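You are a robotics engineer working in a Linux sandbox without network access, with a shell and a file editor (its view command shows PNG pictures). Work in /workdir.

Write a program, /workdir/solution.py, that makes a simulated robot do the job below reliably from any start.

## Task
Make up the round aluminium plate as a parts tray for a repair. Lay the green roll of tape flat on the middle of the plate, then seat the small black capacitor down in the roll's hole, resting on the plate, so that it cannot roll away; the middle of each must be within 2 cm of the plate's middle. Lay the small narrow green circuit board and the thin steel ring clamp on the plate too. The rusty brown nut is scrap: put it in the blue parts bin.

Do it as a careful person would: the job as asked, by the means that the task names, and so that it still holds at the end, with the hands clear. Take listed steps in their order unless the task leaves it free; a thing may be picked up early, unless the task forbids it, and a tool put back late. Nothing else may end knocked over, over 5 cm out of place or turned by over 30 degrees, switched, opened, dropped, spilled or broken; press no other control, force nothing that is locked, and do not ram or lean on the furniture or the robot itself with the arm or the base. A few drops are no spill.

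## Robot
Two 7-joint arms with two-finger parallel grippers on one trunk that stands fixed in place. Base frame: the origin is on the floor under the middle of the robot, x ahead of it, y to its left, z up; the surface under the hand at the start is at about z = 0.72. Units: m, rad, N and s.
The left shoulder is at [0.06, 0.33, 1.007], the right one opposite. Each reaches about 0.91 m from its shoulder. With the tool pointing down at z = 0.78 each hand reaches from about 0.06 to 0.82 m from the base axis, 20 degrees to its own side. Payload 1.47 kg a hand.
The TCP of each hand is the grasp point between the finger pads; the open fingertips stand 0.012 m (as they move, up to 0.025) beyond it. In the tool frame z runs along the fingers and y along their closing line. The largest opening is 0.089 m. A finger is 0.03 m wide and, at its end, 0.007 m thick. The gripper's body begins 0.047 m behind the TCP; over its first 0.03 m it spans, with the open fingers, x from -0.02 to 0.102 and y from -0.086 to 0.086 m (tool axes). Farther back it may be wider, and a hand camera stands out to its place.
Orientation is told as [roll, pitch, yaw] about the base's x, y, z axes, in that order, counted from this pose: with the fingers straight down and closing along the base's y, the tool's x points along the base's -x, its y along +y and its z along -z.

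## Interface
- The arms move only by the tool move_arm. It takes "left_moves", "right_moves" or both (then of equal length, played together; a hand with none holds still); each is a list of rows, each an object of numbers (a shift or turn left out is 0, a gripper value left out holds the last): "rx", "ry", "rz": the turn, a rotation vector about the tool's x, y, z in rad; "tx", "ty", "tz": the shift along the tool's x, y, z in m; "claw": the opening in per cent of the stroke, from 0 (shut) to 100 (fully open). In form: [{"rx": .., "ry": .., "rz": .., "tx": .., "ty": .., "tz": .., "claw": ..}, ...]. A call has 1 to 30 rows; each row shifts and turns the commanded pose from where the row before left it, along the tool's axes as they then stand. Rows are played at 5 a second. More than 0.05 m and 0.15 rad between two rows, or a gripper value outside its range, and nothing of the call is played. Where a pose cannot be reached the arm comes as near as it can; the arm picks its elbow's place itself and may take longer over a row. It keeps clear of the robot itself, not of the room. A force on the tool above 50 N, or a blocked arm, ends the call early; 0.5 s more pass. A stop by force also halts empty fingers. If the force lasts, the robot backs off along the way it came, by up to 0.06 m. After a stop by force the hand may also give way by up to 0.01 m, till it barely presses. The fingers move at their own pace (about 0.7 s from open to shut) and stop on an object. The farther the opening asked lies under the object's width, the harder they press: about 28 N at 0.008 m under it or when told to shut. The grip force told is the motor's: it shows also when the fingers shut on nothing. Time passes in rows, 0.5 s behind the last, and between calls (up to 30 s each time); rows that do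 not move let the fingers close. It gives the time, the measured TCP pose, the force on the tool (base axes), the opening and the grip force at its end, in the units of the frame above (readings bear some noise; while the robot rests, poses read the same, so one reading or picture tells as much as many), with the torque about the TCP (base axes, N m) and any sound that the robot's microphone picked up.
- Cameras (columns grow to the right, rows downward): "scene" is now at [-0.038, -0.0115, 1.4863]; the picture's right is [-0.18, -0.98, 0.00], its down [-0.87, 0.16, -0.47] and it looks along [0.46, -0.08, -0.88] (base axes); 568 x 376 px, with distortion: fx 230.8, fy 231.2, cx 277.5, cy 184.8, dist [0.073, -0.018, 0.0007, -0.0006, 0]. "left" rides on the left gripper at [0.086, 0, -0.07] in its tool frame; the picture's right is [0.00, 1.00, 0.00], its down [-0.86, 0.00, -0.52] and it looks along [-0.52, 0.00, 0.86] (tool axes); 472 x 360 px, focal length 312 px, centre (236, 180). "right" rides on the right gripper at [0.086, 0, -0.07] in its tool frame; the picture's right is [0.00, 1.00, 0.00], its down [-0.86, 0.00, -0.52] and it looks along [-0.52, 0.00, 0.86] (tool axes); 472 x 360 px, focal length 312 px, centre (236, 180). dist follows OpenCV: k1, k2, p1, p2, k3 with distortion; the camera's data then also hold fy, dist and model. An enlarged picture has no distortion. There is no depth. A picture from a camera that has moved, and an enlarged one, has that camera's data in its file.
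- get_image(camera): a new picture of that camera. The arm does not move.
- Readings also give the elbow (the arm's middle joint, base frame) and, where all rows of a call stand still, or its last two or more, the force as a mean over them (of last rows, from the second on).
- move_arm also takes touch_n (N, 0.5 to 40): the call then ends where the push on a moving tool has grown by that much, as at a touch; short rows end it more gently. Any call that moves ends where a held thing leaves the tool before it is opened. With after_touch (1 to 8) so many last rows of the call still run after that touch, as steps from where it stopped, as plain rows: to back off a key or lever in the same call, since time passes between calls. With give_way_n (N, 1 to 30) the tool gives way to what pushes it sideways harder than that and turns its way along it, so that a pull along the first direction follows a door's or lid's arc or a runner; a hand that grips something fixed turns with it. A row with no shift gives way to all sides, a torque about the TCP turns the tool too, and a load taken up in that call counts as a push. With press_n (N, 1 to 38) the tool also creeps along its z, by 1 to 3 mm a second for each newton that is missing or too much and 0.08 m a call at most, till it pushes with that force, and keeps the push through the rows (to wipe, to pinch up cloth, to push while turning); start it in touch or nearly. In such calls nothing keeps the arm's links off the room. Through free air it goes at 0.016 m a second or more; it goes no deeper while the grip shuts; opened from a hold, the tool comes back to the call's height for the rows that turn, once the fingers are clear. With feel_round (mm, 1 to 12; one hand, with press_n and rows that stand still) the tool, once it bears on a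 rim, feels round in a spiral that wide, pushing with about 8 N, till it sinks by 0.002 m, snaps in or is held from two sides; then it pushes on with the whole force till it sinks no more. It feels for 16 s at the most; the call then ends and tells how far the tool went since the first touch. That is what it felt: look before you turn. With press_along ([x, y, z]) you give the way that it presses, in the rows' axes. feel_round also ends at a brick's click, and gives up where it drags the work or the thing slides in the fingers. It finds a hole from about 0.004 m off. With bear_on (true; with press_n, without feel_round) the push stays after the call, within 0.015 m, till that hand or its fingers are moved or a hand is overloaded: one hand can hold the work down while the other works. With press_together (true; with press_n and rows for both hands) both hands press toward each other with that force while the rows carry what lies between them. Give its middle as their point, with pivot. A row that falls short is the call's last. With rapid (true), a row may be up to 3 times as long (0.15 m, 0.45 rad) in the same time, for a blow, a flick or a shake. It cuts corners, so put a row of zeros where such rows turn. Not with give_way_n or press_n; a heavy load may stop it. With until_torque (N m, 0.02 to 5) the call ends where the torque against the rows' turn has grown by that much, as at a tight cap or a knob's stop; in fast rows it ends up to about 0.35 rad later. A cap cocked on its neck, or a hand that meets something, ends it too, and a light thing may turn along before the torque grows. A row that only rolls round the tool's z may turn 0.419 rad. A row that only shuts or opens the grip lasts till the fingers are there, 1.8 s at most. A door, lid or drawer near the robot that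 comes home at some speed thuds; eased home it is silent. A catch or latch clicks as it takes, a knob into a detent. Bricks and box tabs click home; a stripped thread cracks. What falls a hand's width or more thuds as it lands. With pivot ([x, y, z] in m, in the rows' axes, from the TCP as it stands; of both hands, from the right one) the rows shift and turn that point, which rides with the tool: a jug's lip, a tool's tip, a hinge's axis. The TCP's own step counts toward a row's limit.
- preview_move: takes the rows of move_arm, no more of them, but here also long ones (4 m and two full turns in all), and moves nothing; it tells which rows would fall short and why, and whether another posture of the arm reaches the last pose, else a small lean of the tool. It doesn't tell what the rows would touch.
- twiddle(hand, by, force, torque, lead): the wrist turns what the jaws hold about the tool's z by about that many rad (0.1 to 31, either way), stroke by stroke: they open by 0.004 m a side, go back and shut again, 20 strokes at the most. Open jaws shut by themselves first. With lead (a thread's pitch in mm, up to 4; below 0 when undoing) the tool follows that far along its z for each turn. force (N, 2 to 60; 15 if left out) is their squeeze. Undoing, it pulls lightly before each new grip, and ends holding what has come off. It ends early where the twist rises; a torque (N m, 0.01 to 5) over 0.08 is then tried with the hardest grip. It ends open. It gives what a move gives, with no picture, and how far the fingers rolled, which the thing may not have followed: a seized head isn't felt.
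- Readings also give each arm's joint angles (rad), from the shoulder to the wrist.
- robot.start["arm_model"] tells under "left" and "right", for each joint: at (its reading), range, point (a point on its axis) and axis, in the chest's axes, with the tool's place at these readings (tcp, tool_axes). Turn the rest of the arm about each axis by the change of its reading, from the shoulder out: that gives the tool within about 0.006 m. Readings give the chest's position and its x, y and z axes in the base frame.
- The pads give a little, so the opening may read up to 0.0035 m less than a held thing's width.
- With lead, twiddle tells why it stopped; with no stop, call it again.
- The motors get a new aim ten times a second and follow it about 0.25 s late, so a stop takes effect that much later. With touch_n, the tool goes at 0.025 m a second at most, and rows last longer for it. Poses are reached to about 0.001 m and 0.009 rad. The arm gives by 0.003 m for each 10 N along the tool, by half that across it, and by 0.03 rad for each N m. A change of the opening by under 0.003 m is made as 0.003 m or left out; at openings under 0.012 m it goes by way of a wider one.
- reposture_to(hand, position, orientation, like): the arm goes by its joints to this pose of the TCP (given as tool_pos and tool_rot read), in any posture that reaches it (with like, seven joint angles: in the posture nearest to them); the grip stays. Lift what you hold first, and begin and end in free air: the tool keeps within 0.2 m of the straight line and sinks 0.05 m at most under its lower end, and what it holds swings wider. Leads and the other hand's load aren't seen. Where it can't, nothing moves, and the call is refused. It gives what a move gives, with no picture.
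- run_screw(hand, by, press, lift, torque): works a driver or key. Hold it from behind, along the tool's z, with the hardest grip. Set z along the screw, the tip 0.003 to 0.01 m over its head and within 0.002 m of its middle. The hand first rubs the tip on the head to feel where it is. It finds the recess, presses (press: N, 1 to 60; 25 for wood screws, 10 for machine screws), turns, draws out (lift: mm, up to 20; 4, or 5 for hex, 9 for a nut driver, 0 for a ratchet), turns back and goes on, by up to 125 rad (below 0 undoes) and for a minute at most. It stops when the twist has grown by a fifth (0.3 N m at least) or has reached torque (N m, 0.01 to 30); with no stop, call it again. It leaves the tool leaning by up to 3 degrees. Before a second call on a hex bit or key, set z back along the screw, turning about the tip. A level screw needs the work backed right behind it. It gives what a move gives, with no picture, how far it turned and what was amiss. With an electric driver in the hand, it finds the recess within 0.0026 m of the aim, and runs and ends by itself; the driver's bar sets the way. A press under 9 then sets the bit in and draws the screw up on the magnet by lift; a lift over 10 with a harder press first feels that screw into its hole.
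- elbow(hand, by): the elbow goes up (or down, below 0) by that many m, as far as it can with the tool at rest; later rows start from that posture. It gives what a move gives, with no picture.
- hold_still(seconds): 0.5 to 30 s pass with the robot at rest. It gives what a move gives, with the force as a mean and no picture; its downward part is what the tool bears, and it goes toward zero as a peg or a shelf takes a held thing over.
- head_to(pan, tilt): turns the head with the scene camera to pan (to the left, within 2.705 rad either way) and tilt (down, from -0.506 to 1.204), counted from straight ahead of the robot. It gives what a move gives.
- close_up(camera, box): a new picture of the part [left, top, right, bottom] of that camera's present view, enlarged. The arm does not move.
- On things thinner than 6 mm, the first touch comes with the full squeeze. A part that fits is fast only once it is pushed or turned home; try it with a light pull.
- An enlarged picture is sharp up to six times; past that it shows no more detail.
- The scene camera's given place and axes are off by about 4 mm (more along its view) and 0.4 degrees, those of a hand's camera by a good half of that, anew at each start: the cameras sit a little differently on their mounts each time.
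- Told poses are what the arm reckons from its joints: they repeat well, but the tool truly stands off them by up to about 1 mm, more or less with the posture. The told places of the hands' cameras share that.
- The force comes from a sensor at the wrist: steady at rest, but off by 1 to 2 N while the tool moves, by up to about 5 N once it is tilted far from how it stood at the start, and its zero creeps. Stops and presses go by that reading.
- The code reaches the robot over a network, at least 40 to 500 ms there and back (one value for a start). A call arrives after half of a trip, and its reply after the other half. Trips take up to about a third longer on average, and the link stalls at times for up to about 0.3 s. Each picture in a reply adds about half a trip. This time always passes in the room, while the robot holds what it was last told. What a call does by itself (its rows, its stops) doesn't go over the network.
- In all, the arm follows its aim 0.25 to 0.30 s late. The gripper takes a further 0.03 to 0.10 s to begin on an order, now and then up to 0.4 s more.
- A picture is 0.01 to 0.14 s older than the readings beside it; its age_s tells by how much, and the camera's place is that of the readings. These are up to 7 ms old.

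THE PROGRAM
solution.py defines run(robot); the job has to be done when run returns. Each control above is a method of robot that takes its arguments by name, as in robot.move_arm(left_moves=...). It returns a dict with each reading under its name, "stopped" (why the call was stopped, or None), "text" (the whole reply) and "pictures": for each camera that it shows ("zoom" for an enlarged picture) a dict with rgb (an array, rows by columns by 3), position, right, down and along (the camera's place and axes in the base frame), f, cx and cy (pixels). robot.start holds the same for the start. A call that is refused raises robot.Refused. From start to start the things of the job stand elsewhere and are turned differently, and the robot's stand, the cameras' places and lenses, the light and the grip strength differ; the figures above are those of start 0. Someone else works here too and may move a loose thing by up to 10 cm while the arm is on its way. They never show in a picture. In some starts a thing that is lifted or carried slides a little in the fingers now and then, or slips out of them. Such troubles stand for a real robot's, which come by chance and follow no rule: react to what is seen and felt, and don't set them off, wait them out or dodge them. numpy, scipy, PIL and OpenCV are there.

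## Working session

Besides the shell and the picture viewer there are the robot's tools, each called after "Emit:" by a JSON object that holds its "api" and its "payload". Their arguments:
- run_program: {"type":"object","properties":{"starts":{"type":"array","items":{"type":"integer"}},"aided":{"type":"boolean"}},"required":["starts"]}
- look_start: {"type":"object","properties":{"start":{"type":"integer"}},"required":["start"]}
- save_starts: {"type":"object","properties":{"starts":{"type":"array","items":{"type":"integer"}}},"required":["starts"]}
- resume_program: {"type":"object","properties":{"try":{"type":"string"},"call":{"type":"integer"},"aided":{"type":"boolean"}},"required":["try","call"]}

Start 0 reads:
time_s: 0.0
left_tool_pos: [0.3462, 0.3074, 1.1516]
left_tool_rot: [0.0, -0.002, 0.0]
left_ft_force: [0.0, 0.0, 0.0]
left_torque: [0.0, 0.0, 0.0]
left_gripper_width: 0.0888
left_grasp_force: 0.2
left_joint angles: [1.126, -0.799, -0.56, 2.011, -0.407, 1.826, -2.536]
left_elbow: [0.0081, 0.504, 1.2429]
right_tool_pos: [0.3878, -0.0557, 1.0705]
right_tool_rot: [0.0, 0.0, -0.002]
right_ft_force: [0.0, 0.0, 0.0]
right_torque: [0.0, 0.0, 0.0]
right_gripper_width: 0.0888
right_grasp_force: 0.1
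right_joint angles: [0.634, -0.176, 0.058, 1.934, 0.01, 1.384, -2.452]
right_elbow: [0.0581, -0.3269, 1.3051]
chest position: [0.0002, 0.0, 1.007]
chest axes: [[1.0, -0.0002, 0.0], [0.0002, 1.0, 0.0], [0.0, 0.0, 1.0]]
head pan, tilt: [-0.178, 1.08]
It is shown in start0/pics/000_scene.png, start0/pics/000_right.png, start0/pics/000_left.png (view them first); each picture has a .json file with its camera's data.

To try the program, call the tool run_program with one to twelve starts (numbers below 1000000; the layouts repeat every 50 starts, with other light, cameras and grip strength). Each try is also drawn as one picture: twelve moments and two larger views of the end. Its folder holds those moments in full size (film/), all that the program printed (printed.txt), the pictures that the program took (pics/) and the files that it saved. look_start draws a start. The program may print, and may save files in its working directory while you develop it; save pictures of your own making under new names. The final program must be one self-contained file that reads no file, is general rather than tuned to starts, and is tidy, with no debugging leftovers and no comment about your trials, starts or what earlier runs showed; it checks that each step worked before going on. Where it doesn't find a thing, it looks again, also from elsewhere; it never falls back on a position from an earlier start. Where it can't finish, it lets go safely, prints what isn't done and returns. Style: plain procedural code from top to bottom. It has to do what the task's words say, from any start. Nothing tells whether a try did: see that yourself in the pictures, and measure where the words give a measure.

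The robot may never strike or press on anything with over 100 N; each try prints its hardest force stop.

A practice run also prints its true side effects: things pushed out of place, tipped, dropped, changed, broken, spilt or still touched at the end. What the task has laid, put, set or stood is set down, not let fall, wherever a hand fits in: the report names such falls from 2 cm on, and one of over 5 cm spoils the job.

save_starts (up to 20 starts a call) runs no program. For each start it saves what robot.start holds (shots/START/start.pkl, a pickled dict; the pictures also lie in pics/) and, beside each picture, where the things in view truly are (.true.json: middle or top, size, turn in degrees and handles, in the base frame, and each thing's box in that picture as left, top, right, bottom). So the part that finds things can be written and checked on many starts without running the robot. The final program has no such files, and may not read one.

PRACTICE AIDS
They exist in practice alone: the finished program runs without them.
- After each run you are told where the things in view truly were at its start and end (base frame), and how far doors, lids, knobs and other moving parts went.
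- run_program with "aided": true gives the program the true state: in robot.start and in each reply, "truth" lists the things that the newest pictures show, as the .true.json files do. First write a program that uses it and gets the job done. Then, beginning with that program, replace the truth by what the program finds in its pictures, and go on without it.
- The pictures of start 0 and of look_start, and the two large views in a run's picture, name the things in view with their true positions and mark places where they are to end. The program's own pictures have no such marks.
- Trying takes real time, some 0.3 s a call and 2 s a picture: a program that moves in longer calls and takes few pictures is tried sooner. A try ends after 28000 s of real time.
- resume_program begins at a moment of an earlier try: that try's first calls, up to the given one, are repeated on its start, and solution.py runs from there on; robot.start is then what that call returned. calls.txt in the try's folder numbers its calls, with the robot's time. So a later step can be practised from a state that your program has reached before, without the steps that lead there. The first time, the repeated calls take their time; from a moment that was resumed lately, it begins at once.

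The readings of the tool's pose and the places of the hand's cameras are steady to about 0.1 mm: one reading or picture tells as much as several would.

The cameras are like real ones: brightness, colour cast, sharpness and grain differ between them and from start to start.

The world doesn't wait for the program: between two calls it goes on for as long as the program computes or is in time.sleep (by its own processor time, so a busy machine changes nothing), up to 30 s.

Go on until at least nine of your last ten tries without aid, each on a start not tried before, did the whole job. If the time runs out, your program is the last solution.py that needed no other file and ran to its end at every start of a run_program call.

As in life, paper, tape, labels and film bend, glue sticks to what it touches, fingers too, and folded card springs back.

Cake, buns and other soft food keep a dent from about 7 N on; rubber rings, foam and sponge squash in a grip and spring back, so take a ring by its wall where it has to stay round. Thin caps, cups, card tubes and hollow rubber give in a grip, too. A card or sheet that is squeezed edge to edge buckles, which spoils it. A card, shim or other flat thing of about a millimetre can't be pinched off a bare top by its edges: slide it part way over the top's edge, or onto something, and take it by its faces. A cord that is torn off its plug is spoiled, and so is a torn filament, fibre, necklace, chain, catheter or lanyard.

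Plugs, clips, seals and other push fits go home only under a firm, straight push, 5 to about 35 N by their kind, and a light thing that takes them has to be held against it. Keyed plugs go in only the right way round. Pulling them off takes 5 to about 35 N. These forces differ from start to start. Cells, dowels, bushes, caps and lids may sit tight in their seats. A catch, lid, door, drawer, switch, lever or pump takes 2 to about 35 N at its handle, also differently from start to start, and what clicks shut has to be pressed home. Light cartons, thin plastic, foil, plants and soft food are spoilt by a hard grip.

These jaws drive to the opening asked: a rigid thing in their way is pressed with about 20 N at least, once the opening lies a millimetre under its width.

```bash
cd /workdir; ls -laR . | head -50; for f in start0/pics/*.json; do echo $f; cat $f; echo; done; nproc; free -g; python3 -c "import cv2, scipy, numpy; print(cv2.__version__, scipy.__version__, numpy.__version__)"; pip list 2>/dev/null
```

```text
.:
total 16
drwxr-xr-x  4 agent agent 4096 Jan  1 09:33 .
drwxr-xr-x 22 root  root  4096 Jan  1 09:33 ..
drwxr-xr-x  2 agent agent 4096 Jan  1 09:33 pics
drwxr-xr-x  3 agent agent 4096 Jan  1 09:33 start0

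./pics:
total 8
drwxr-xr-x 2 agent agent 4096 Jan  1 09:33 .
drwxr-xr-x 4 agent agent 4096 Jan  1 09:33 ..

./start0:
total 12
drwxr-xr-x 3 agent agent 4096 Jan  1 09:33 .
drwxr-xr-x 4 agent agent 4096 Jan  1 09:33 ..
drwxr-xr-x 2 agent agent 4096 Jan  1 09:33 pics

./start0/pics:
total 824
drwxr-xr-x 2 agent agent   4096 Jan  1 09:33 .
drwxr-xr-x 3 agent agent   4096 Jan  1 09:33 ..
-rw-r--r-- 1 agent agent    195 Jan  1  1970 000_left.json
-rw-r--r-- 1 agent agent 260794 Jan  1  1970 000_left.png
-rw-r--r-- 1 agent agent    195 Jan  1  1970 000_right.json
-rw-r--r-- 1 agent agent 268139 Jan  1  1970 000_right.png
-rw-r--r-- 1 agent agent    277 Jan  1  1970 000_scene.json
-rw-r--r-- 1 agent agent 286969 Jan  1  1970 000_scene.png
start0/pics/000_left.json
{"position": [0.2599, 0.3077, 1.2215], "right": [0.0002, 1.0, 0.0004], "down": [0.8552, -0.0003, 0.5184], "along": [0.5184, 0.0002, -0.8552], "f": 311.9, "cx": 236.0, "cy": 180.0, "age_s": 0.128}
start0/pics/000_right.json
{"position": [0.3025, -0.0557, 1.14], "right": [0.0019, 1.0, 0.0008], "down": [0.8556, -0.0021, 0.5177], "along": [0.5177, -0.0003, -0.8556], "f": 311.9, "cx": 236.0, "cy": 180.0, "age_s": 0.122}
start0/pics/000_scene.json
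{"position": [-0.038, -0.0115, 1.4863], "right": [-0.1774, -0.9841, 0.0], "down": [-0.8683, 0.1565, -0.4707], "along": [0.4632, -0.0835, -0.8823], "f": 230.8, "cx": 277.5, "cy": 184.8, "fy": 231.2, "dist": [0.073, -0.018, 0.0007, -0.0006, 0], "model": "radial", "age_s": 0.128}
2
               total        used        free      shared  buff/cache   available
Mem:               3           0           3           0           0           3
Swap:              0           0           0
4.12.0 1.16.1 2.3.5
```

View /workdir/start0/pics/000_scene.png

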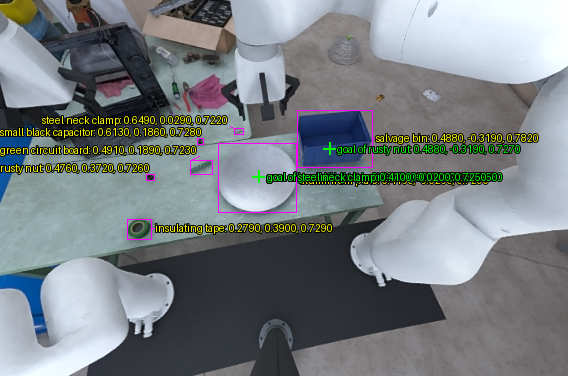

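View /workdir/start0/pics/000_right.png

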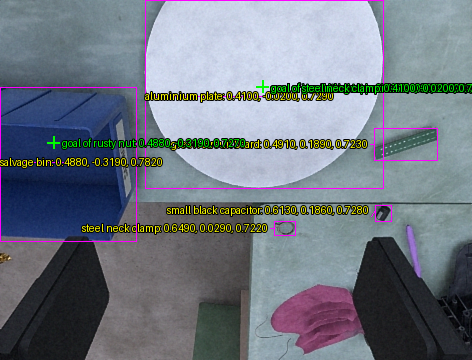

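View /workdir/start0/pics/000_left.png

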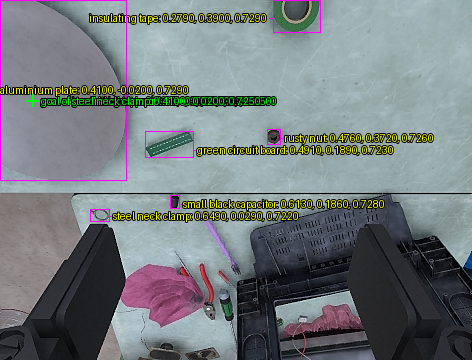

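Emit:
{"api": "save_starts", "payload": {"starts": [0,1,2,3,4,5,6,7,8,9,10,11,12,13,14,15,16,17,18,19]}}

```text
shots/0: start.pkl, pics/000_scene.true.json, pics/000_right.true.json, pics/000_left.true.json
shots/1: start.pkl, pics/000_scene.true.json, pics/000_right.true.json, pics/000_left.true.json
shots/2: start.pkl, pics/000_scene.true.json, pics/000_right.true.json, pics/000_left.true.json
shots/3: start.pkl, pics/000_scene.true.json, pics/000_right.true.json, pics/000_left.true.json
shots/4: start.pkl, pics/000_scene.true.json, pics/000_right.true.json, pics/000_left.true.json
shots/5: start.pkl, pics/000_scene.true.json, pics/000_right.true.json, pics/000_left.true.json
shots/6: start.pkl, pics/000_scene.true.json, pics/000_right.true.json, pics/000_left.true.json
shots/7: start.pkl, pics/000_scene.true.json, pics/000_right.true.json, pics/000_left.true.json
shots/8: start.pkl, pics/000_scene.true.json, pics/000_right.true.json, pics/000_left.true.json
shots/9: start.pkl, pics/000_scene.true.json, pics/000_right.true.json, pics/000_left.true.json
shots/10: start.pkl, pics/000_scene.true.json, pics/000_right.true.json, pics/000_left.true.json
shots/11: start.pkl, pics/000_scene.true.json, pics/000_right.true.json, pics/000_left.true.json
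shots/12: start.pkl, pics/000_scene.true.json, pics/000_right.true.json, pics/000_left.true.json
shots/13: start.pkl, pics/000_scene.true.json, pics/000_right.true.json, pics/000_left.true.json
shots/14: start.pkl, pics/000_scene.true.json, pics/000_right.true.json, pics/000_left.true.json
shots/15: start.pkl, pics/000_scene.true.json, pics/000_right.true.json, pics/000_left.true.json
shots/16: start.pkl, pics/000_scene.true.json, pics/000_right.true.json, pics/000_left.true.json
shots/17: start.pkl, pics/000_scene.true.json, pics/000_right.true.json, pics/000_left.true.json
shots/18: start.pkl, pics/000_scene.true.json, pics/000_right.true.json, pics/000_left.true.json
shots/19: start.pkl, pics/000_scene.true.json, pics/000_right.true.json, pics/000_left.true.json
```

```bash
cd /workdir; ls -R shots | head -40; ls pics | head; for f in shots/0/*.json shots/0/pics/*.json; do echo $f; cat $f; echo; done
```

```text
shots:
0
1
10
11
12
13
14
15
16
17
18
19
2
3
4
5
6
7
8
9

shots/0:
pics
start.pkl

shots/0/pics:
000_left.json
000_left.png
000_left.true.json
000_right.json
000_right.png
000_right.true.json
000_scene.json
000_scene.png
000_scene.true.json

shots/1:
pics
start.pkl
shots/0/*.json

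shots/0/pics/000_left.json
{"position": [0.2599, 0.3077, 1.2215], "right": [0.0002, 1.0, 0.0004], "down": [0.8552, -0.0003, 0.5184], "along": [0.5184, 0.0002, -0.8552], "f": 311.9, "cx": 236.0, "cy": 180.0, "age_s": 0.128}
shots/0/pics/000_left.true.json
{"time_s": 0.0, "things": [{"name": "insulating tape", "centre": [0.279, 0.39, 0.729], "size": [0.062, 0.062, 0.019], "yaw": -156.0, "tilt": 0, "foot_top_z": [0.72, 0.739], "box": [273, 0, 320, 32]}, {"name": "aluminium plate", "centre": [0.41, -0.02, 0.729], "size": [0.296, 0.296, 0.017], "yaw": -90.0, "tilt": 0, "foot_top_z": [0.72, 0.737], "box": [0, 0, 126, 180]}, {"name": "small black capacitor", "centre": [0.613, 0.186, 0.728], "size": [0.022, 0.016, 0.016], "yaw": -14.0, "tilt": 0, "foot_top_z": [0.72, 0.736], "box": [170, 195, 179, 208]}, {"name": "green circuit board", "centre": [0.491, 0.189, 0.723], "size": [0.085, 0.02, 0.007], "yaw": -68.0, "tilt": 0, "foot_top_z": [0.72, 0.727], "box": [145, 131, 193, 157]}, {"name": "steel neck clamp", "centre": [0.649, 0.029, 0.722], "size": [0.038, 0.031, 0.005], "yaw": 67.0, "tilt": 0, "foot_top_z": [0.72, 0.725], "box": [90, 209, 109, 221]}, {"name": "rusty nut", "centre": [0.476, 0.372, 0.726], "size": [0.024, 0.021, 0.012], "yaw": -18.0, "tilt": 0, "foot_top_z": [0.72, 0.732], "box": [267, 129, 280, 144]}, {"name": "salvage bin", "centre": [0.488, -0.319, 0.782], "size": [0.15, 0.235, 0.125], "yaw": 177.0, "tilt": 0, "foot_top_z": [0.72, 0.845], "handles": [[0.495, -0.205, 0.785]]}]}
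shots/0/pics/000_right.json
{"position": [0.3025, -0.0557, 1.14], "right": [0.0019, 1.0, 0.0008], "down": [0.8556, -0.0021, 0.5177], "along": [0.5177, -0.0003, -0.8556], "f": 311.9, "cx": 236.0, "cy": 180.0, "age_s": 0.122}
shots/0/pics/000_right.true.json
{"time_s": 0.0, "things": [{"name": "insulating tape", "centre": [0.279, 0.39, 0.729], "size": [0.062, 0.062, 0.019], "yaw": -156.0, "tilt": 0, "foot_top_z": [0.72, 0.739]}, {"name": "aluminium plate", "centre": [0.41, -0.02, 0.729], "size": [0.296, 0.296, 0.017], "yaw": -90.0, "tilt": 0, "foot_top_z": [0.72, 0.737], "box": [145, 0, 383, 188]}, {"name": "small black capacitor", "centre": [0.613, 0.186, 0.728], "size": [0.022, 0.016, 0.016], "yaw": -14.0, "tilt": 0, "foot_top_z": [0.72, 0.736], "box": [375, 205, 391, 221]}, {"name": "green circuit board", "centre": [0.491, 0.189, 0.723], "size": [0.085, 0.02, 0.007], "yaw": -68.0, "tilt": 0, "foot_top_z": [0.72, 0.727], "box": [374, 128, 437, 160]}, {"name": "steel neck clamp", "centre": [0.649, 0.029, 0.722], "size": [0.038, 0.031, 0.005], "yaw": 67.0, "tilt": 0, "foot_top_z": [0.72, 0.725], "box": [274, 221, 295, 235]}, {"name": "rusty nut", "centre": [0.476, 0.372, 0.726], "size": [0.024, 0.021, 0.012], "yaw": -18.0, "tilt": 0, "foot_top_z": [0.72, 0.732]}, {"name": "salvage bin", "centre": [0.488, -0.319, 0.782], "size": [0.15, 0.235, 0.125], "yaw": 177.0, "tilt": 0, "foot_top_z": [0.72, 0.845], "handles": [[0.495, -0.205, 0.785]], "box": [0, 87, 136, 241]}]}
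shots/0/pics/000_scene.json
{"position": [-0.038, -0.0115, 1.4863], "right": [-0.1774, -0.9841, 0.0], "down": [-0.8683, 0.1565, -0.4707], "along": [0.4632, -0.0835, -0.8823], "f": 230.8, "cx": 277.5, "cy": 184.8, "fy": 231.2, "dist": [0.073, -0.018, 0.0007, -0.0006, 0], "model": "radial", "age_s": 0.128}
shots/0/pics/000_scene.true.json
{"time_s": 0.0, "things": [{"name": "insulating tape", "centre": [0.279, 0.39, 0.729], "size": [0.062, 0.062, 0.019], "yaw": -156.0, "tilt": 0, "foot_top_z": [0.72, 0.739], "box": [127, 219, 151, 239]}, {"name": "aluminium plate", "centre": [0.41, -0.02, 0.729], "size": [0.296, 0.296, 0.017], "yaw": -90.0, "tilt": 0, "foot_top_z": [0.72, 0.737], "box": [218, 143, 296, 212]}, {"name": "small black capacitor", "centre": [0.613, 0.186, 0.728], "size": [0.022, 0.016, 0.016], "yaw": -14.0, "tilt": 0, "foot_top_z": [0.72, 0.736], "box": [197, 138, 203, 144]}, {"name": "green circuit board", "centre": [0.491, 0.189, 0.723], "size": [0.085, 0.02, 0.007], "yaw": -68.0, "tilt": 0, "foot_top_z": [0.72, 0.727], "box": [190, 160, 212, 174]}, {"name": "steel neck clamp", "centre": [0.649, 0.029, 0.722], "size": [0.038, 0.031, 0.005], "yaw": 67.0, "tilt": 0, "foot_top_z": [0.72, 0.725], "box": [234, 128, 243, 134]}, {"name": "rusty nut", "centre": [0.476, 0.372, 0.726], "size": [0.024, 0.021, 0.012], "yaw": -18.0, "tilt": 0, "foot_top_z": [0.72, 0.732], "box": [146, 174, 154, 180]}, {"name": "salvage bin", "centre": [0.488, -0.319, 0.782], "size": [0.15, 0.235, 0.125], "yaw": 177.0, "tilt": 0, "foot_top_z": [0.72, 0.845], "handles": [[0.495, -0.205, 0.785]], "box": [297, 110, 372, 167]}]}cat: 'shots/0/*.json': No such file or directory
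```

Emit:
{"api": "save_starts", "payload": {"starts": [20,21,22,23,24,25,26,27,28,29,30,31,32,33,34]}}

```text
shots/20: start.pkl, pics/000_scene.true.json, pics/000_right.true.json, pics/000_left.true.json
shots/21: start.pkl, pics/000_scene.true.json, pics/000_right.true.json, pics/000_left.true.json
shots/22: start.pkl, pics/000_scene.true.json, pics/000_right.true.json, pics/000_left.true.json
shots/23: start.pkl, pics/000_scene.true.json, pics/000_right.true.json, pics/000_left.true.json
shots/24: start.pkl, pics/000_scene.true.json, pics/000_right.true.json, pics/000_left.true.json
shots/25: start.pkl, pics/000_scene.true.json, pics/000_right.true.json, pics/000_left.true.json
shots/26: start.pkl, pics/000_scene.true.json, pics/000_right.true.json, pics/000_left.true.json
shots/27: start.pkl, pics/000_scene.true.json, pics/000_right.true.json, pics/000_left.true.json
shots/28: start.pkl, pics/000_scene.true.json, pics/000_right.true.json, pics/000_left.true.json
shots/29: start.pkl, pics/000_scene.true.json, pics/000_right.true.json, pics/000_left.true.json
shots/30: start.pkl, pics/000_scene.true.json, pics/000_right.true.json, pics/000_left.true.json
shots/31: start.pkl, pics/000_scene.true.json, pics/000_right.true.json, pics/000_left.true.json
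shots/32: start.pkl, pics/000_scene.true.json, pics/000_right.true.json, pics/000_left.true.json
shots/33: start.pkl, pics/000_scene.true.json, pics/000_right.true.json, pics/000_left.true.json
shots/34: start.pkl, pics/000_scene.true.json, pics/000_right.true.json, pics/000_left.true.json
```

```bash
cd /workdir; cat > show_starts.py <<'E'
import pickle, json, glob, numpy as np, os
d=pickle.load(open('shots/0/start.pkl','rb'))
for k,v in d.items():
    if k=='pictures':
        for c,p in v.items(): print(c,{a:(b.shape if hasattr(b,'shape') else b) for a,b in p.items()})
    else: print(repr(k),v)
for s in range(20):
    d=pickle.load(open(f'shots/{s}/start.pkl','rb'))
    T={}
    for f in glob.glob(f'shots/{s}/pics/*.true.json'):
        for t in json.load(open(f))['things']: T[t['name']]=t
    print(s,d['left_tool_pos'],d['right_tool_pos'],d['chest position'],d['head pan, tilt'])
    for n in sorted(T):
        t=T[n];print('   ',n,t['centre'],t['size'],t['yaw'],t['tilt'],t['foot_top_z'])
E
python3 show_starts.py
```

```text
'stopped' None
'text' time_s: 0.0
left_tool_pos: [0.3462, 0.3074, 1.1516]
left_tool_rot: [0.0, -0.002, 0.0]
left_ft_force: [0.0, 0.0, 0.0]
left_torque: [0.0, 0.0, 0.0]
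left_gripper_width: 0.0888
left_grasp_force: 0.2
left_joint angles: [1.126, -0.799, -0.56, 2.011, -0.407, 1.826, -2.536]
left_elbow: [0.0081, 0.504, 1.2429]
right_tool_pos: [0.3878, -0.0557, 1.0705]
right_tool_rot: [0.0, 0.0, -0.002]
right_ft_force: [0.0, 0.0, 0.0]
right_torque: [0.0, 0.0, 0.0]
right_gripper_width: 0.0888
right_grasp_force: 0.1
right_joint angles: [0.634, -0.176, 0.058, 1.934, 0.01, 1.384, -2.452]
right_elbow: [0.0581, -0.3269, 1.3051]
chest position: [0.0002, 0.0, 1.007]
chest axes: [[1.0, -0.0002, 0.0], [0.0002, 1.0, 0.0], [0.0, 0.0, 1.0]]
head pan, tilt: [-0.178, 1.08]
'time_s' 0.0
'left_tool_pos' [0.3462, 0.3074, 1.1516]
'left_tool_rot' [0.0, -0.002, 0.0]
'left_ft_force' [0.0, 0.0, 0.0]
'left_torque' [0.0, 0.0, 0.0]
'left_gripper_width' 0.0888
'left_grasp_force' 0.2
'left_joint angles' [1.126, -0.799, -0.56, 2.011, -0.407, 1.826, -2.536]
'left_elbow' [0.0081, 0.504, 1.2429]
'right_tool_pos' [0.3878, -0.0557, 1.0705]
'right_tool_rot' [0.0, 0.0, -0.002]
'right_ft_force' [0.0, 0.0, 0.0]
'right_torque' [0.0, 0.0, 0.0]
'right_gripper_width' 0.0888
'right_grasp_force' 0.1
'right_joint angles' [0.634, -0.176, 0.058, 1.934, 0.01, 1.384, -2.452]
'right_elbow' [0.0581, -0.3269, 1.3051]
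'chest position' [0.0002, 0.0, 1.007]
'chest axes' [[1.0, -0.0002, 0.0], [0.0002, 1.0, 0.0], [0.0, 0.0, 1.0]]
'head pan, tilt' [-0.178, 1.08]
scene {'position': (3,), 'right': (3,), 'down': (3,), 'along': (3,), 'f': 230.8, 'cx': 277.5, 'cy': 184.8, 'fy': 231.2, 'dist': (5,), 'model': 'radial', 'age_s': 0.128, 'rgb': (376, 568, 3)}
right {'position': (3,), 'right': (3,), 'down': (3,), 'along': (3,), 'f': 311.9, 'cx': 236.0, 'cy': 180.0, 'age_s': 0.122, 'rgb': (360, 472, 3)}
left {'position': (3,), 'right': (3,), 'down': (3,), 'along': (3,), 'f': 311.9, 'cx': 236.0, 'cy': 180.0, 'age_s': 0.128, 'rgb': (360, 472, 3)}
'arm_model' {'left': {'at': [1.12539, -0.79971, -0.56112, 2.01132, -0.40614, 1.82492, -2.53649], 'range': [[-3.05433, 3.05433], [-2.02458, 2.05949], [-3.05433, 3.05433], [-0.05236, 3.15905], [-3.05433, 3.05433], [-1.65806, 3.10669], [-3.05433, 3.05433]], 'point': [[0.06, 0.33, 0.0], [0.06, 0.33, 0.0], [-0.0305, 0.5196, 0.2042], [0.0081, 0.5037, 0.2361], [0.2833, 0.3505, 0.3913], [0.2833, 0.3505, 0.3913], [0.3459, 0.3074, 0.2944]], 'axis': [[0.0, 0.0, -1.0], [0.9025, 0.4308, 0.0], [0.3089, -0.6472, -0.697], [0.6044, 0.6994, -0.3816], [-0.796, 0.5503, -0.252], [0.5685, 0.8227, 0.0007], [-0.0009, -0.0003, 1.0]], 'slides': [False, False, False, False, False, False, False], 'tcp': [0.346, 0.3074, 0.1446], 'tool_axes': [[-1.0, -0.0003, -0.0009], [-0.0003, 1.0, 0.0003], [0.0009, 0.0003, -1.0]]}, 'right': {'at': [0.63408, -0.17628, 0.0569, 1.93365, 0.0103, 1.38335, -2.45219], 'range': [[-3.05433, 3.05433], [-2.02458, 2.05949], [-3.05433, 3.05433], [-0.05236, 3.15905], [-3.05433, 3.05433], [-1.65806, 3.10669], [-3.05433, 3.05433]], 'point': [[0.06, -0.33, 0.0], [0.06, -0.33, 0.0], [0.0186, -0.3604, 0.2885], [0.0584, -0.3275, 0.2977], [0.329, -0.104, 0.3102], [0.329, -0.104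, 0.3102], [0.3877, -0.0557, 0.2132]], 'axis': [[0.0, 0.0, 1.0], [-0.5925, 0.8056, 0.0], [-0.1413, -0.1039, 0.9845], [-0.6366, 0.7712, -0.01], [0.7589, 0.6241, -0.1858], [-0.6351, 0.7724, 0.0002], [0.0003, 0.0005, -1.0]], 'slides': [False, False, False, False, False, False, False], 'tcp': [0.3877, -0.0556, 0.0634], 'tool_axes': [[-1.0, 0.0012, -0.0003], [0.0012, 1.0, 0.0005], [0.0003, 0.0005, -1.0]]}}
0 [0.3462, 0.3074, 1.1516] [0.3878, -0.0557, 1.0705] [0.0002, 0.0, 1.007] [-0.178, 1.08]
    aluminium plate [0.41, -0.02, 0.729] [0.296, 0.296, 0.017] -90.0 0 [0.72, 0.737]
    green circuit board [0.491, 0.189, 0.723] [0.085, 0.02, 0.007] -68.0 0 [0.72, 0.727]
    insulating tape [0.279, 0.39, 0.729] [0.062, 0.062, 0.019] -156.0 0 [0.72, 0.739]
    rusty nut [0.476, 0.372, 0.726] [0.024, 0.021, 0.012] -18.0 0 [0.72, 0.732]
    salvage bin [0.488, -0.319, 0.782] [0.15, 0.235, 0.125] 177.0 0 [0.72, 0.845]
    small black capacitor [0.613, 0.186, 0.728] [0.022, 0.016, 0.016] -14.0 0 [0.72, 0.736]
    steel neck clamp [0.649, 0.029, 0.722] [0.038, 0.031, 0.005] 67.0 0 [0.72, 0.725]
1 [0.3939, 0.2434, 1.0726] [0.376, -0.1081, 1.1438] [-0.0, -0.0001, 1.007] [0.063, 1.021]
    aluminium plate [0.41, -0.02, 0.729] [0.296, 0.296, 0.017] -90.0 0 [0.72, 0.737]
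    green circuit board [0.617, 0.024, 0.723] [0.085, 0.02, 0.007] -151.0 0 [0.72, 0.727]
    insulating tape [0.274, 0.247, 0.729] [0.062, 0.062, 0.019] -19.0 0 [0.72, 0.739]
    rusty nut [0.419, 0.381, 0.726] [0.024, 0.021, 0.012] 27.0 0 [0.72, 0.732]
    salvage bin [0.388, -0.331, 0.782] [0.15, 0.235, 0.125] -106.0 0 [0.72, 0.845]
    small black capacitor [0.513, 0.211, 0.728] [0.022, 0.016, 0.016] 66.0 0 [0.72, 0.736]
    steel neck clamp [0.587, 0.173, 0.722] [0.038, 0.031, 0.005] -22.0 0 [0.72, 0.725]
2 [0.3134, 0.2347, 1.1661] [0.3885, -0.0505, 1.1129] [0.0002, -0.0002, 1.0069] [-0.309, 0.993]
    aluminium plate [0.452, -0.009, 0.729] [0.296, 0.296, 0.017] 0.0 0 [0.72, 0.737]
    green circuit board [0.723, 0.096, 0.723] [0.085, 0.02, 0.007] 71.0 0 [0.72, 0.727]
    insulating tape [0.377, 0.203, 0.729] [0.062, 0.062, 0.019] 107.0 0 [0.72, 0.739]
    rusty nut [0.446, 0.203, 0.726] [0.024, 0.021, 0.012] -141.0 0 [0.72, 0.732]
    salvage bin [0.326, -0.349, 0.782] [0.15, 0.235, 0.125] 55.0 0 [0.72, 0.845]
    small black capacitor [0.491, 0.344, 0.728] [0.022, 0.016, 0.016] -32.0 0 [0.72, 0.736]
    steel neck clamp [0.704, 0.187, 0.722] [0.038, 0.031, 0.005] -145.0 0 [0.72, 0.725]
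3 [0.3488, 0.1776, 1.145] [0.3749, -0.1131, 1.1158] [-0.0001, 0.0, 1.0068] [-0.246, 1.019]
    aluminium plate [0.48, -0.064, 0.729] [0.296, 0.296, 0.017] 86.0 0 [0.72, 0.737]
    green circuit board [0.766, 0.049, 0.723] [0.085, 0.02, 0.007] -69.0 0 [0.72, 0.727]
    insulating tape [0.451, 0.237, 0.729] [0.062, 0.062, 0.019] 92.0 0 [0.72, 0.739]
    rusty nut [0.423, 0.373, 0.726] [0.024, 0.021, 0.012] 88.0 0 [0.72, 0.732]
    salvage bin [0.43, -0.398, 0.782] [0.15, 0.235, 0.125] -165.0 0 [0.72, 0.845]
    small black capacitor [0.298, 0.159, 0.728] [0.022, 0.016, 0.016] 27.0 0 [0.72, 0.736]
    steel neck clamp [0.569, 0.22, 0.722] [0.038, 0.031, 0.005] -103.0 0 [0.72, 0.725]
4 [0.3317, 0.2088, 1.1636] [0.3826, -0.0836, 1.0737] [0.0, 0.0, 1.0068] [-0.188, 1.079]
    aluminium plate [0.411, -0.002, 0.729] [0.296, 0.296, 0.017] 2.0 0 [0.72, 0.737]
    green circuit board [0.684, -0.008, 0.723] [0.085, 0.02, 0.007] -18.0 0 [0.72, 0.727]
    insulating tape [0.262, 0.374, 0.729] [0.062, 0.062, 0.019] -121.0 0 [0.72, 0.739]
    rusty nut [0.6, 0.105, 0.726] [0.024, 0.021, 0.012] -163.0 0 [0.72, 0.732]
    salvage bin [0.318, -0.39, 0.782] [0.15, 0.235, 0.125] 159.0 0 [0.72, 0.845]
    small black capacitor [0.498, 0.19, 0.728] [0.022, 0.016, 0.016] 134.0 0 [0.72, 0.736]
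    steel neck clamp [0.423, 0.262, 0.722] [0.038, 0.031, 0.005] -111.0 0 [0.72, 0.725]
5 [0.4863, 0.3673, 1.0698] [0.3837, -0.0786, 1.1452] [0.0001, 0.0, 1.007] [-0.258, 1.066]
    aluminium plate [0.336, -0.078, 0.729] [0.296, 0.296, 0.017] -6.0 0 [0.72, 0.737]
    green circuit board [0.687, 0.091, 0.723] [0.085, 0.02, 0.007] -32.0 0 [0.72, 0.727]
    insulating tape [0.313, 0.293, 0.729] [0.062, 0.062, 0.019] 29.0 0 [0.72, 0.739]
    purple toothbrush [0.727, 0.225, 0.728] [0.186, 0.012, 0.016] 24.0 0 [0.72, 0.735]
    rusty nut [0.426, 0.127, 0.726] [0.024, 0.021, 0.012] 110.0 0 [0.72, 0.732]
    salvage bin [0.527, -0.396, 0.782] [0.15, 0.235, 0.125] 6.0 0 [0.72, 0.845]
    small black capacitor [0.418, 0.331, 0.728] [0.022, 0.016, 0.016] 160.0 0 [0.72, 0.736]
    steel neck clamp [0.402, 0.181, 0.722] [0.038, 0.031, 0.005] -29.0 0 [0.72, 0.725]
    television front frame [0.717, 0.449, 0.884] [0.442, 0.164, 0.329] -71.0 0 [0.72, 1.049]
6 [0.4658, 0.4187, 1.0567] [0.383, -0.0786, 1.0783] [0.0, 0.0001, 1.0071] [-0.161, 1.119]
    aluminium plate [0.41, -0.02, 0.729] [0.296, 0.296, 0.017] -90.0 0 [0.72, 0.737]
    green circuit board [0.623, 0.108, 0.723] [0.085, 0.02, 0.007] -148.0 0 [0.72, 0.727]
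    insulating tape [0.35, 0.275, 0.729] [0.062, 0.062, 0.019] -167.0 0 [0.72, 0.739]
    purple toothbrush [0.727, 0.275, 0.728] [0.186, 0.012, 0.016] 24.0 0 [0.72, 0.735]
    rusty nut [0.47, 0.368, 0.726] [0.024, 0.021, 0.012] 42.0 0 [0.72, 0.732]
    salvage bin [0.358, -0.32, 0.782] [0.15, 0.235, 0.125] 9.0 0 [0.72, 0.845]
    small black capacitor [0.248, 0.169, 0.728] [0.022, 0.016, 0.016] -64.0 0 [0.72, 0.736]
    steel neck clamp [0.594, 0.178, 0.722] [0.038, 0.031, 0.005] -126.0 0 [0.72, 0.725]
    television front frame [0.717, 0.499, 0.884] [0.442, 0.164, 0.329] -71.0 0 [0.72, 1.049]
7 [0.4219, 0.4067, 1.1368] [0.4624, -0.0231, 1.0946] [0.0, -0.0001, 1.0069] [0.241, 1.11]
    aluminium plate [0.46, 0.03, 0.729] [0.296, 0.296, 0.017] -90.0 0 [0.72, 0.737]
    green circuit board [0.691, 0.234, 0.723] [0.085, 0.02, 0.007] 28.0 0 [0.72, 0.727]
    insulating tape [0.316, 0.352, 0.729] [0.062, 0.062, 0.019] 33.0 0 [0.72, 0.739]
    rusty nut [0.404, 0.456, 0.726] [0.024, 0.021, 0.012] 178.0 0 [0.72, 0.732]
    salvage bin [0.558, -0.28, 0.782] [0.15, 0.235, 0.125] 92.0 0 [0.72, 0.845]
    small black capacitor [0.594, 0.35, 0.728] [0.022, 0.016, 0.016] -67.0 0 [0.72, 0.736]
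    steel neck clamp [0.443, 0.336, 0.722] [0.038, 0.031, 0.005] 141.0 0 [0.72, 0.725]
8 [0.343, 0.188, 1.1609] [0.3747, -0.113, 1.103] [0.0, -0.0, 1.007] [-0.15, 0.951]
    aluminium plate [0.41, -0.07, 0.729] [0.296, 0.296, 0.017] -90.0 0 [0.72, 0.737]
    green circuit board [0.735, 0.034, 0.723] [0.085, 0.02, 0.007] -54.0 0 [0.72, 0.727]
    insulating tape [0.349, 0.233, 0.729] [0.062, 0.062, 0.019] -10.0 0 [0.72, 0.739]
    rusty nut [0.311, 0.312, 0.726] [0.024, 0.021, 0.012] 63.0 0 [0.72, 0.732]
    salvage bin [0.344, -0.334, 0.782] [0.15, 0.235, 0.125] 77.0 0 [0.72, 0.845]
    small black capacitor [0.487, 0.277, 0.728] [0.022, 0.016, 0.016] 32.0 0 [0.72, 0.736]
    steel neck clamp [0.567, 0.182, 0.722] [0.038, 0.031, 0.005] -5.0 0 [0.72, 0.725]
9 [0.4002, 0.323, 1.1426] [0.4617, -0.0264, 1.1144] [-0.0001, -0.0001, 1.0069] [0.103, 1.051]
    aluminium plate [0.378, -0.009, 0.729] [0.296, 0.296, 0.017] -177.0 0 [0.72, 0.737]
    green circuit board [0.487, 0.303, 0.723] [0.085, 0.02, 0.007] 83.0 0 [0.72, 0.727]
    insulating tape [0.498, 0.194, 0.729] [0.062, 0.062, 0.019] 88.0 0 [0.72, 0.739]
    rusty nut [0.273, 0.388, 0.726] [0.024, 0.021, 0.012] -84.0 0 [0.72, 0.732]
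    salvage bin [0.475, -0.325, 0.782] [0.15, 0.235, 0.125] 98.0 0 [0.72, 0.845]
    small black capacitor [0.527, 0.286, 0.728] [0.022, 0.016, 0.016] 170.0 0 [0.72, 0.736]
    steel neck clamp [0.732, 0.135, 0.722] [0.038, 0.031, 0.005] -5.0 0 [0.72, 0.725]
10 [0.347, 0.1796, 1.1455] [0.35, -0.1759, 1.1203] [-0.0, 0.0001, 1.0071] [-0.075, 0.864]
    aluminium plate [0.41, -0.12, 0.729] [0.296, 0.296, 0.017] -90.0 0 [0.72, 0.737]
    green circuit board [0.696, -0.037, 0.723] [0.085, 0.02, 0.007] -81.0 0 [0.72, 0.727]
    insulating tape [0.422, 0.247, 0.729] [0.062, 0.062, 0.019] -78.0 0 [0.72, 0.739]
    rusty nut [0.5, 0.058, 0.726] [0.024, 0.021, 0.012] -180.0 0 [0.72, 0.732]
    salvage bin [0.476, -0.427, 0.782] [0.15, 0.235, 0.125] -133.0 0 [0.72, 0.845]
    small black capacitor [0.419, 0.316, 0.728] [0.022, 0.016, 0.016] -132.0 0 [0.72, 0.736]
    steel neck clamp [0.614, -0.08, 0.722] [0.038, 0.031, 0.005] 51.0 0 [0.72, 0.725]
11 [0.4824, 0.3994, 1.0666] [0.3917, -0.0101, 1.1627] [-0.0001, 0.0003, 1.0068] [0.251, 1.035]
    aluminium plate [0.432, 0.03, 0.729] [0.296, 0.296, 0.017] -91.0 0 [0.72, 0.737]
    green circuit board [0.791, 0.037, 0.723] [0.085, 0.02, 0.007] -6.0 0 [0.72, 0.727]
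    insulating tape [0.438, 0.379, 0.729] [0.062, 0.062, 0.019] 49.0 0 [0.72, 0.739]
    purple toothbrush [0.727, 0.325, 0.728] [0.186, 0.012, 0.016] 24.0 0 [0.72, 0.735]
    rusty nut [0.539, 0.326, 0.726] [0.024, 0.021, 0.012] 159.0 0 [0.72, 0.732]
    salvage bin [0.466, -0.233, 0.782] [0.15, 0.235, 0.125] -87.0 0 [0.72, 0.845]
    small black capacitor [0.298, 0.374, 0.728] [0.022, 0.016, 0.016] 151.0 0 [0.72, 0.736]
    steel neck clamp [0.653, 0.24, 0.722] [0.038, 0.031, 0.005] 131.0 0 [0.72, 0.725]
    television front frame [0.717, 0.549, 0.884] [0.442, 0.164, 0.329] -71.0 0 [0.72, 1.049]
12 [0.397, 0.2378, 1.092] [0.3753, -0.1107, 1.1327] [-0.0, -0.0001, 1.0068] [-0.417, 1.004]
    aluminium plate [0.41, -0.02, 0.729] [0.296, 0.296, 0.017] -90.0 0 [0.72, 0.737]
    green circuit board [0.741, 0.11, 0.723] [0.085, 0.02, 0.007] -145.0 0 [0.72, 0.727]
    insulating tape [0.334, 0.237, 0.729] [0.062, 0.062, 0.019] -125.0 0 [0.72, 0.739]
    rusty nut [0.493, 0.283, 0.726] [0.024, 0.021, 0.012] 31.0 0 [0.72, 0.732]
    salvage bin [0.323, -0.364, 0.782] [0.15, 0.235, 0.125] -77.0 0 [0.72, 0.845]
    small black capacitor [0.585, 0.018, 0.728] [0.022, 0.016, 0.016] 86.0 0 [0.72, 0.736]
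    steel neck clamp [0.464, 0.217, 0.722] [0.038, 0.031, 0.005] 129.0 0 [0.72, 0.725]
13 [0.3578, 0.2933, 1.1355] [0.3896, -0.0423, 1.0586] [0.0, 0.0001, 1.007] [-0.183, 1.063]
    aluminium plate [0.396, -0.032, 0.729] [0.296, 0.296, 0.017] 4.0 0 [0.72, 0.737]
    green circuit board [0.673, 0.034, 0.723] [0.085, 0.02, 0.007] 153.0 0 [0.72, 0.727]
    insulating tape [0.31, 0.391, 0.729] [0.062, 0.062, 0.019] -102.0 0 [0.72, 0.739]
    rusty nut [0.586, 0.143, 0.726] [0.024, 0.021, 0.012] -118.0 0 [0.72, 0.732]
    salvage bin [0.321, -0.335, 0.782] [0.15, 0.235, 0.125] -167.0 0 [0.72, 0.845]
    small black capacitor [0.308, 0.23, 0.728] [0.022, 0.016, 0.016] -13.0 0 [0.72, 0.736]
    steel neck clamp [0.421, 0.249, 0.722] [0.038, 0.031, 0.005] -112.0 0 [0.72, 0.725]
14 [0.38, 0.2651, 1.0675] [0.3779, -0.1028, 1.1277] [0.0001, -0.0, 1.0072] [-0.166, 0.939]
    aluminium plate [0.41, -0.07, 0.729] [0.296, 0.296, 0.017] -90.0 0 [0.72, 0.737]
    green circuit board [0.612, -0.031, 0.723] [0.085, 0.02, 0.007] 41.0 0 [0.72, 0.727]
    insulating tape [0.308, 0.203, 0.729] [0.062, 0.062, 0.019] -167.0 0 [0.72, 0.739]
    rusty nut [0.335, 0.287, 0.726] [0.024, 0.021, 0.012] -55.0 0 [0.72, 0.732]
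    salvage bin [0.45, -0.372, 0.782] [0.15, 0.235, 0.125] 146.0 0 [0.72, 0.845]
    small black capacitor [0.383, 0.265, 0.728] [0.022, 0.016, 0.016] -163.0 0 [0.72, 0.736]
    steel neck clamp [0.397, 0.123, 0.722] [0.038, 0.031, 0.005] 7.0 0 [0.72, 0.725]
15 [0.3634, 0.2866, 1.1492] [0.3871, -0.0622, 1.1164] [0.0, -0.0001, 1.0072] [-0.044, 1.147]
    aluminium plate [0.41, -0.02, 0.729] [0.296, 0.296, 0.017] -90.0 0 [0.72, 0.737]
    green circuit board [0.693, 0.036, 0.723] [0.085, 0.02, 0.007] -136.0 0 [0.72, 0.727]
    insulating tape [0.252, 0.257, 0.729] [0.062, 0.062, 0.019] 122.0 0 [0.72, 0.739]
    rusty nut [0.446, 0.323, 0.726] [0.024, 0.021, 0.012] -51.0 0 [0.72, 0.732]
    salvage bin [0.329, -0.34, 0.782] [0.15, 0.235, 0.125] -6.0 0 [0.72, 0.845]
    small black capacitor [0.327, 0.286, 0.728] [0.022, 0.016, 0.016] 179.0 0 [0.72, 0.736]
    steel neck clamp [0.471, 0.23, 0.722] [0.038, 0.031, 0.005] -115.0 0 [0.72, 0.725]
16 [0.3687, 0.2799, 1.115] [0.3779, -0.1026, 1.1612] [0.0, -0.0001, 1.007] [-0.054, 0.941]
    aluminium plate [0.396, -0.011, 0.729] [0.296, 0.296, 0.017] -3.0 0 [0.72, 0.737]
    green circuit board [0.791, 0.026, 0.723] [0.085, 0.02, 0.007] 110.0 0 [0.72, 0.727]
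    insulating tape [0.312, 0.34, 0.729] [0.062, 0.062, 0.019] 130.0 0 [0.72, 0.739]
    rusty nut [0.456, 0.431, 0.726] [0.024, 0.021, 0.012] -119.0 0 [0.72, 0.732]
    salvage bin [0.418, -0.334, 0.782] [0.15, 0.235, 0.125] 22.0 0 [0.72, 0.845]
    small black capacitor [0.645, 0.123, 0.728] [0.022, 0.016, 0.016] -10.0 0 [0.72, 0.736]
    steel neck clamp [0.466, 0.235, 0.722] [0.038, 0.031, 0.005] -37.0 0 [0.72, 0.725]
17 [0.3404, 0.3143, 1.1353] [0.3909, -0.0242, 1.0805] [-0.0, -0.0, 1.007] [-0.054, 0.92]
    aluminium plate [0.438, -0.004, 0.729] [0.296, 0.296, 0.017] 86.0 0 [0.72, 0.737]
    green circuit board [0.679, 0.108, 0.723] [0.085, 0.02, 0.007] -175.0 0 [0.72, 0.727]
    insulating tape [0.372, 0.367, 0.729] [0.062, 0.062, 0.019] 128.0 0 [0.72, 0.739]
    rusty nut [0.586, 0.198, 0.726] [0.024, 0.021, 0.012] 157.0 0 [0.72, 0.732]
    salvage bin [0.388, -0.345, 0.782] [0.15, 0.235, 0.125] -64.0 0 [0.72, 0.845]
    small black capacitor [0.441, 0.435, 0.728] [0.022, 0.016, 0.016] 113.0 0 [0.72, 0.736]
    steel neck clamp [0.334, 0.193, 0.722] [0.038, 0.031, 0.005] -9.0 0 [0.72, 0.725]
18 [0.386, 0.2548, 1.1139] [0.3827, -0.0853, 1.1335] [0.0001, 0.0, 1.007] [0.127, 0.833]
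    aluminium plate [0.485, -0.047, 0.729] [0.296, 0.296, 0.017] 91.0 0 [0.72, 0.737]
    green circuit board [0.735, 0.016, 0.723] [0.085, 0.02, 0.007] -132.0 0 [0.72, 0.727]
    insulating tape [0.562, 0.204, 0.729] [0.062, 0.062, 0.019] -138.0 0 [0.72, 0.739]
    rusty nut [0.475, 0.49, 0.726] [0.024, 0.021, 0.012] 139.0 0 [0.72, 0.732]
    salvage bin [0.552, -0.333, 0.782] [0.15, 0.235, 0.125] -89.0 0 [0.72, 0.845]
    small black capacitor [0.66, 0.172, 0.728] [0.022, 0.016, 0.016] -27.0 0 [0.72, 0.736]
    steel neck clamp [0.55, 0.331, 0.722] [0.038, 0.031, 0.005] 55.0 0 [0.72, 0.725]
19 [0.3896, 0.2502, 1.0822] [0.3776, -0.105, 1.0784] [0.0, 0.0001, 1.007] [0.016, 1.004]
    aluminium plate [0.51, -0.02, 0.729] [0.296, 0.296, 0.017] -90.0 0 [0.72, 0.737]
    green circuit board [0.82, 0.052, 0.723] [0.085, 0.02, 0.007] -158.0 0 [0.72, 0.727]
    insulating tape [0.575, 0.23, 0.729] [0.062, 0.062, 0.019] 17.0 0 [0.72, 0.739]
    rusty nut [0.499, 0.339, 0.726] [0.024, 0.021, 0.012] 11.0 0 [0.72, 0.732]
    salvage bin [0.526, -0.33, 0.782] [0.15, 0.235, 0.125] -35.0 0 [0.72, 0.845]
    small black capacitor [0.335, 0.355, 0.728] [0.022, 0.016, 0.016] -112.0 0 [0.72, 0.736]
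    steel neck clamp [0.652, 0.19, 0.722] [0.038, 0.031, 0.005] 5.0 0 [0.72, 0.725]
```

```bash
cd /workdir; ls shots | wc -l; cat > mont.py <<'E'
import sys, cv2, numpy as np
def mont(files, out, cols, scale=1.0):
    ims=[cv2.imread(f) if isinstance(f,str) else f for f in files]
    ims=[cv2.resize(i,None,fx=scale,fy=scale,interpolation=cv2.INTER_CUBIC if scale>1 else cv2.INTER_AREA) for i in ims]
    h=max(i.shape[0] for i in ims); w=max(i.shape[1] for i in ims)
    rows=(len(ims)+cols-1)//cols
    M=np.zeros((rows*h,cols*w,3),np.uint8)
    for k,i in enumerate(ims):
        M[(k//cols)*h:(k//cols)*h+i.shape[0],(k%cols)*w:(k%cols)*w+i.shape[1]]=i
    cv2.imwrite(out,M)
if __name__=='__main__':
    mont(sys.argv[4:],sys.argv[1],int(sys.argv[2]),float(sys.argv[3]))
E
mkdir -p v; python3 mont.py v/a.png 3 1 shots/{1,2,3,4,5,6,7,8,9}/pics/000_scene.png; python3 mont.py v/b.png 4 1 shots/{1,2,3,4,5,6,7,8,9,10,11,12}/pics/000_left.png
```

```text
35
```

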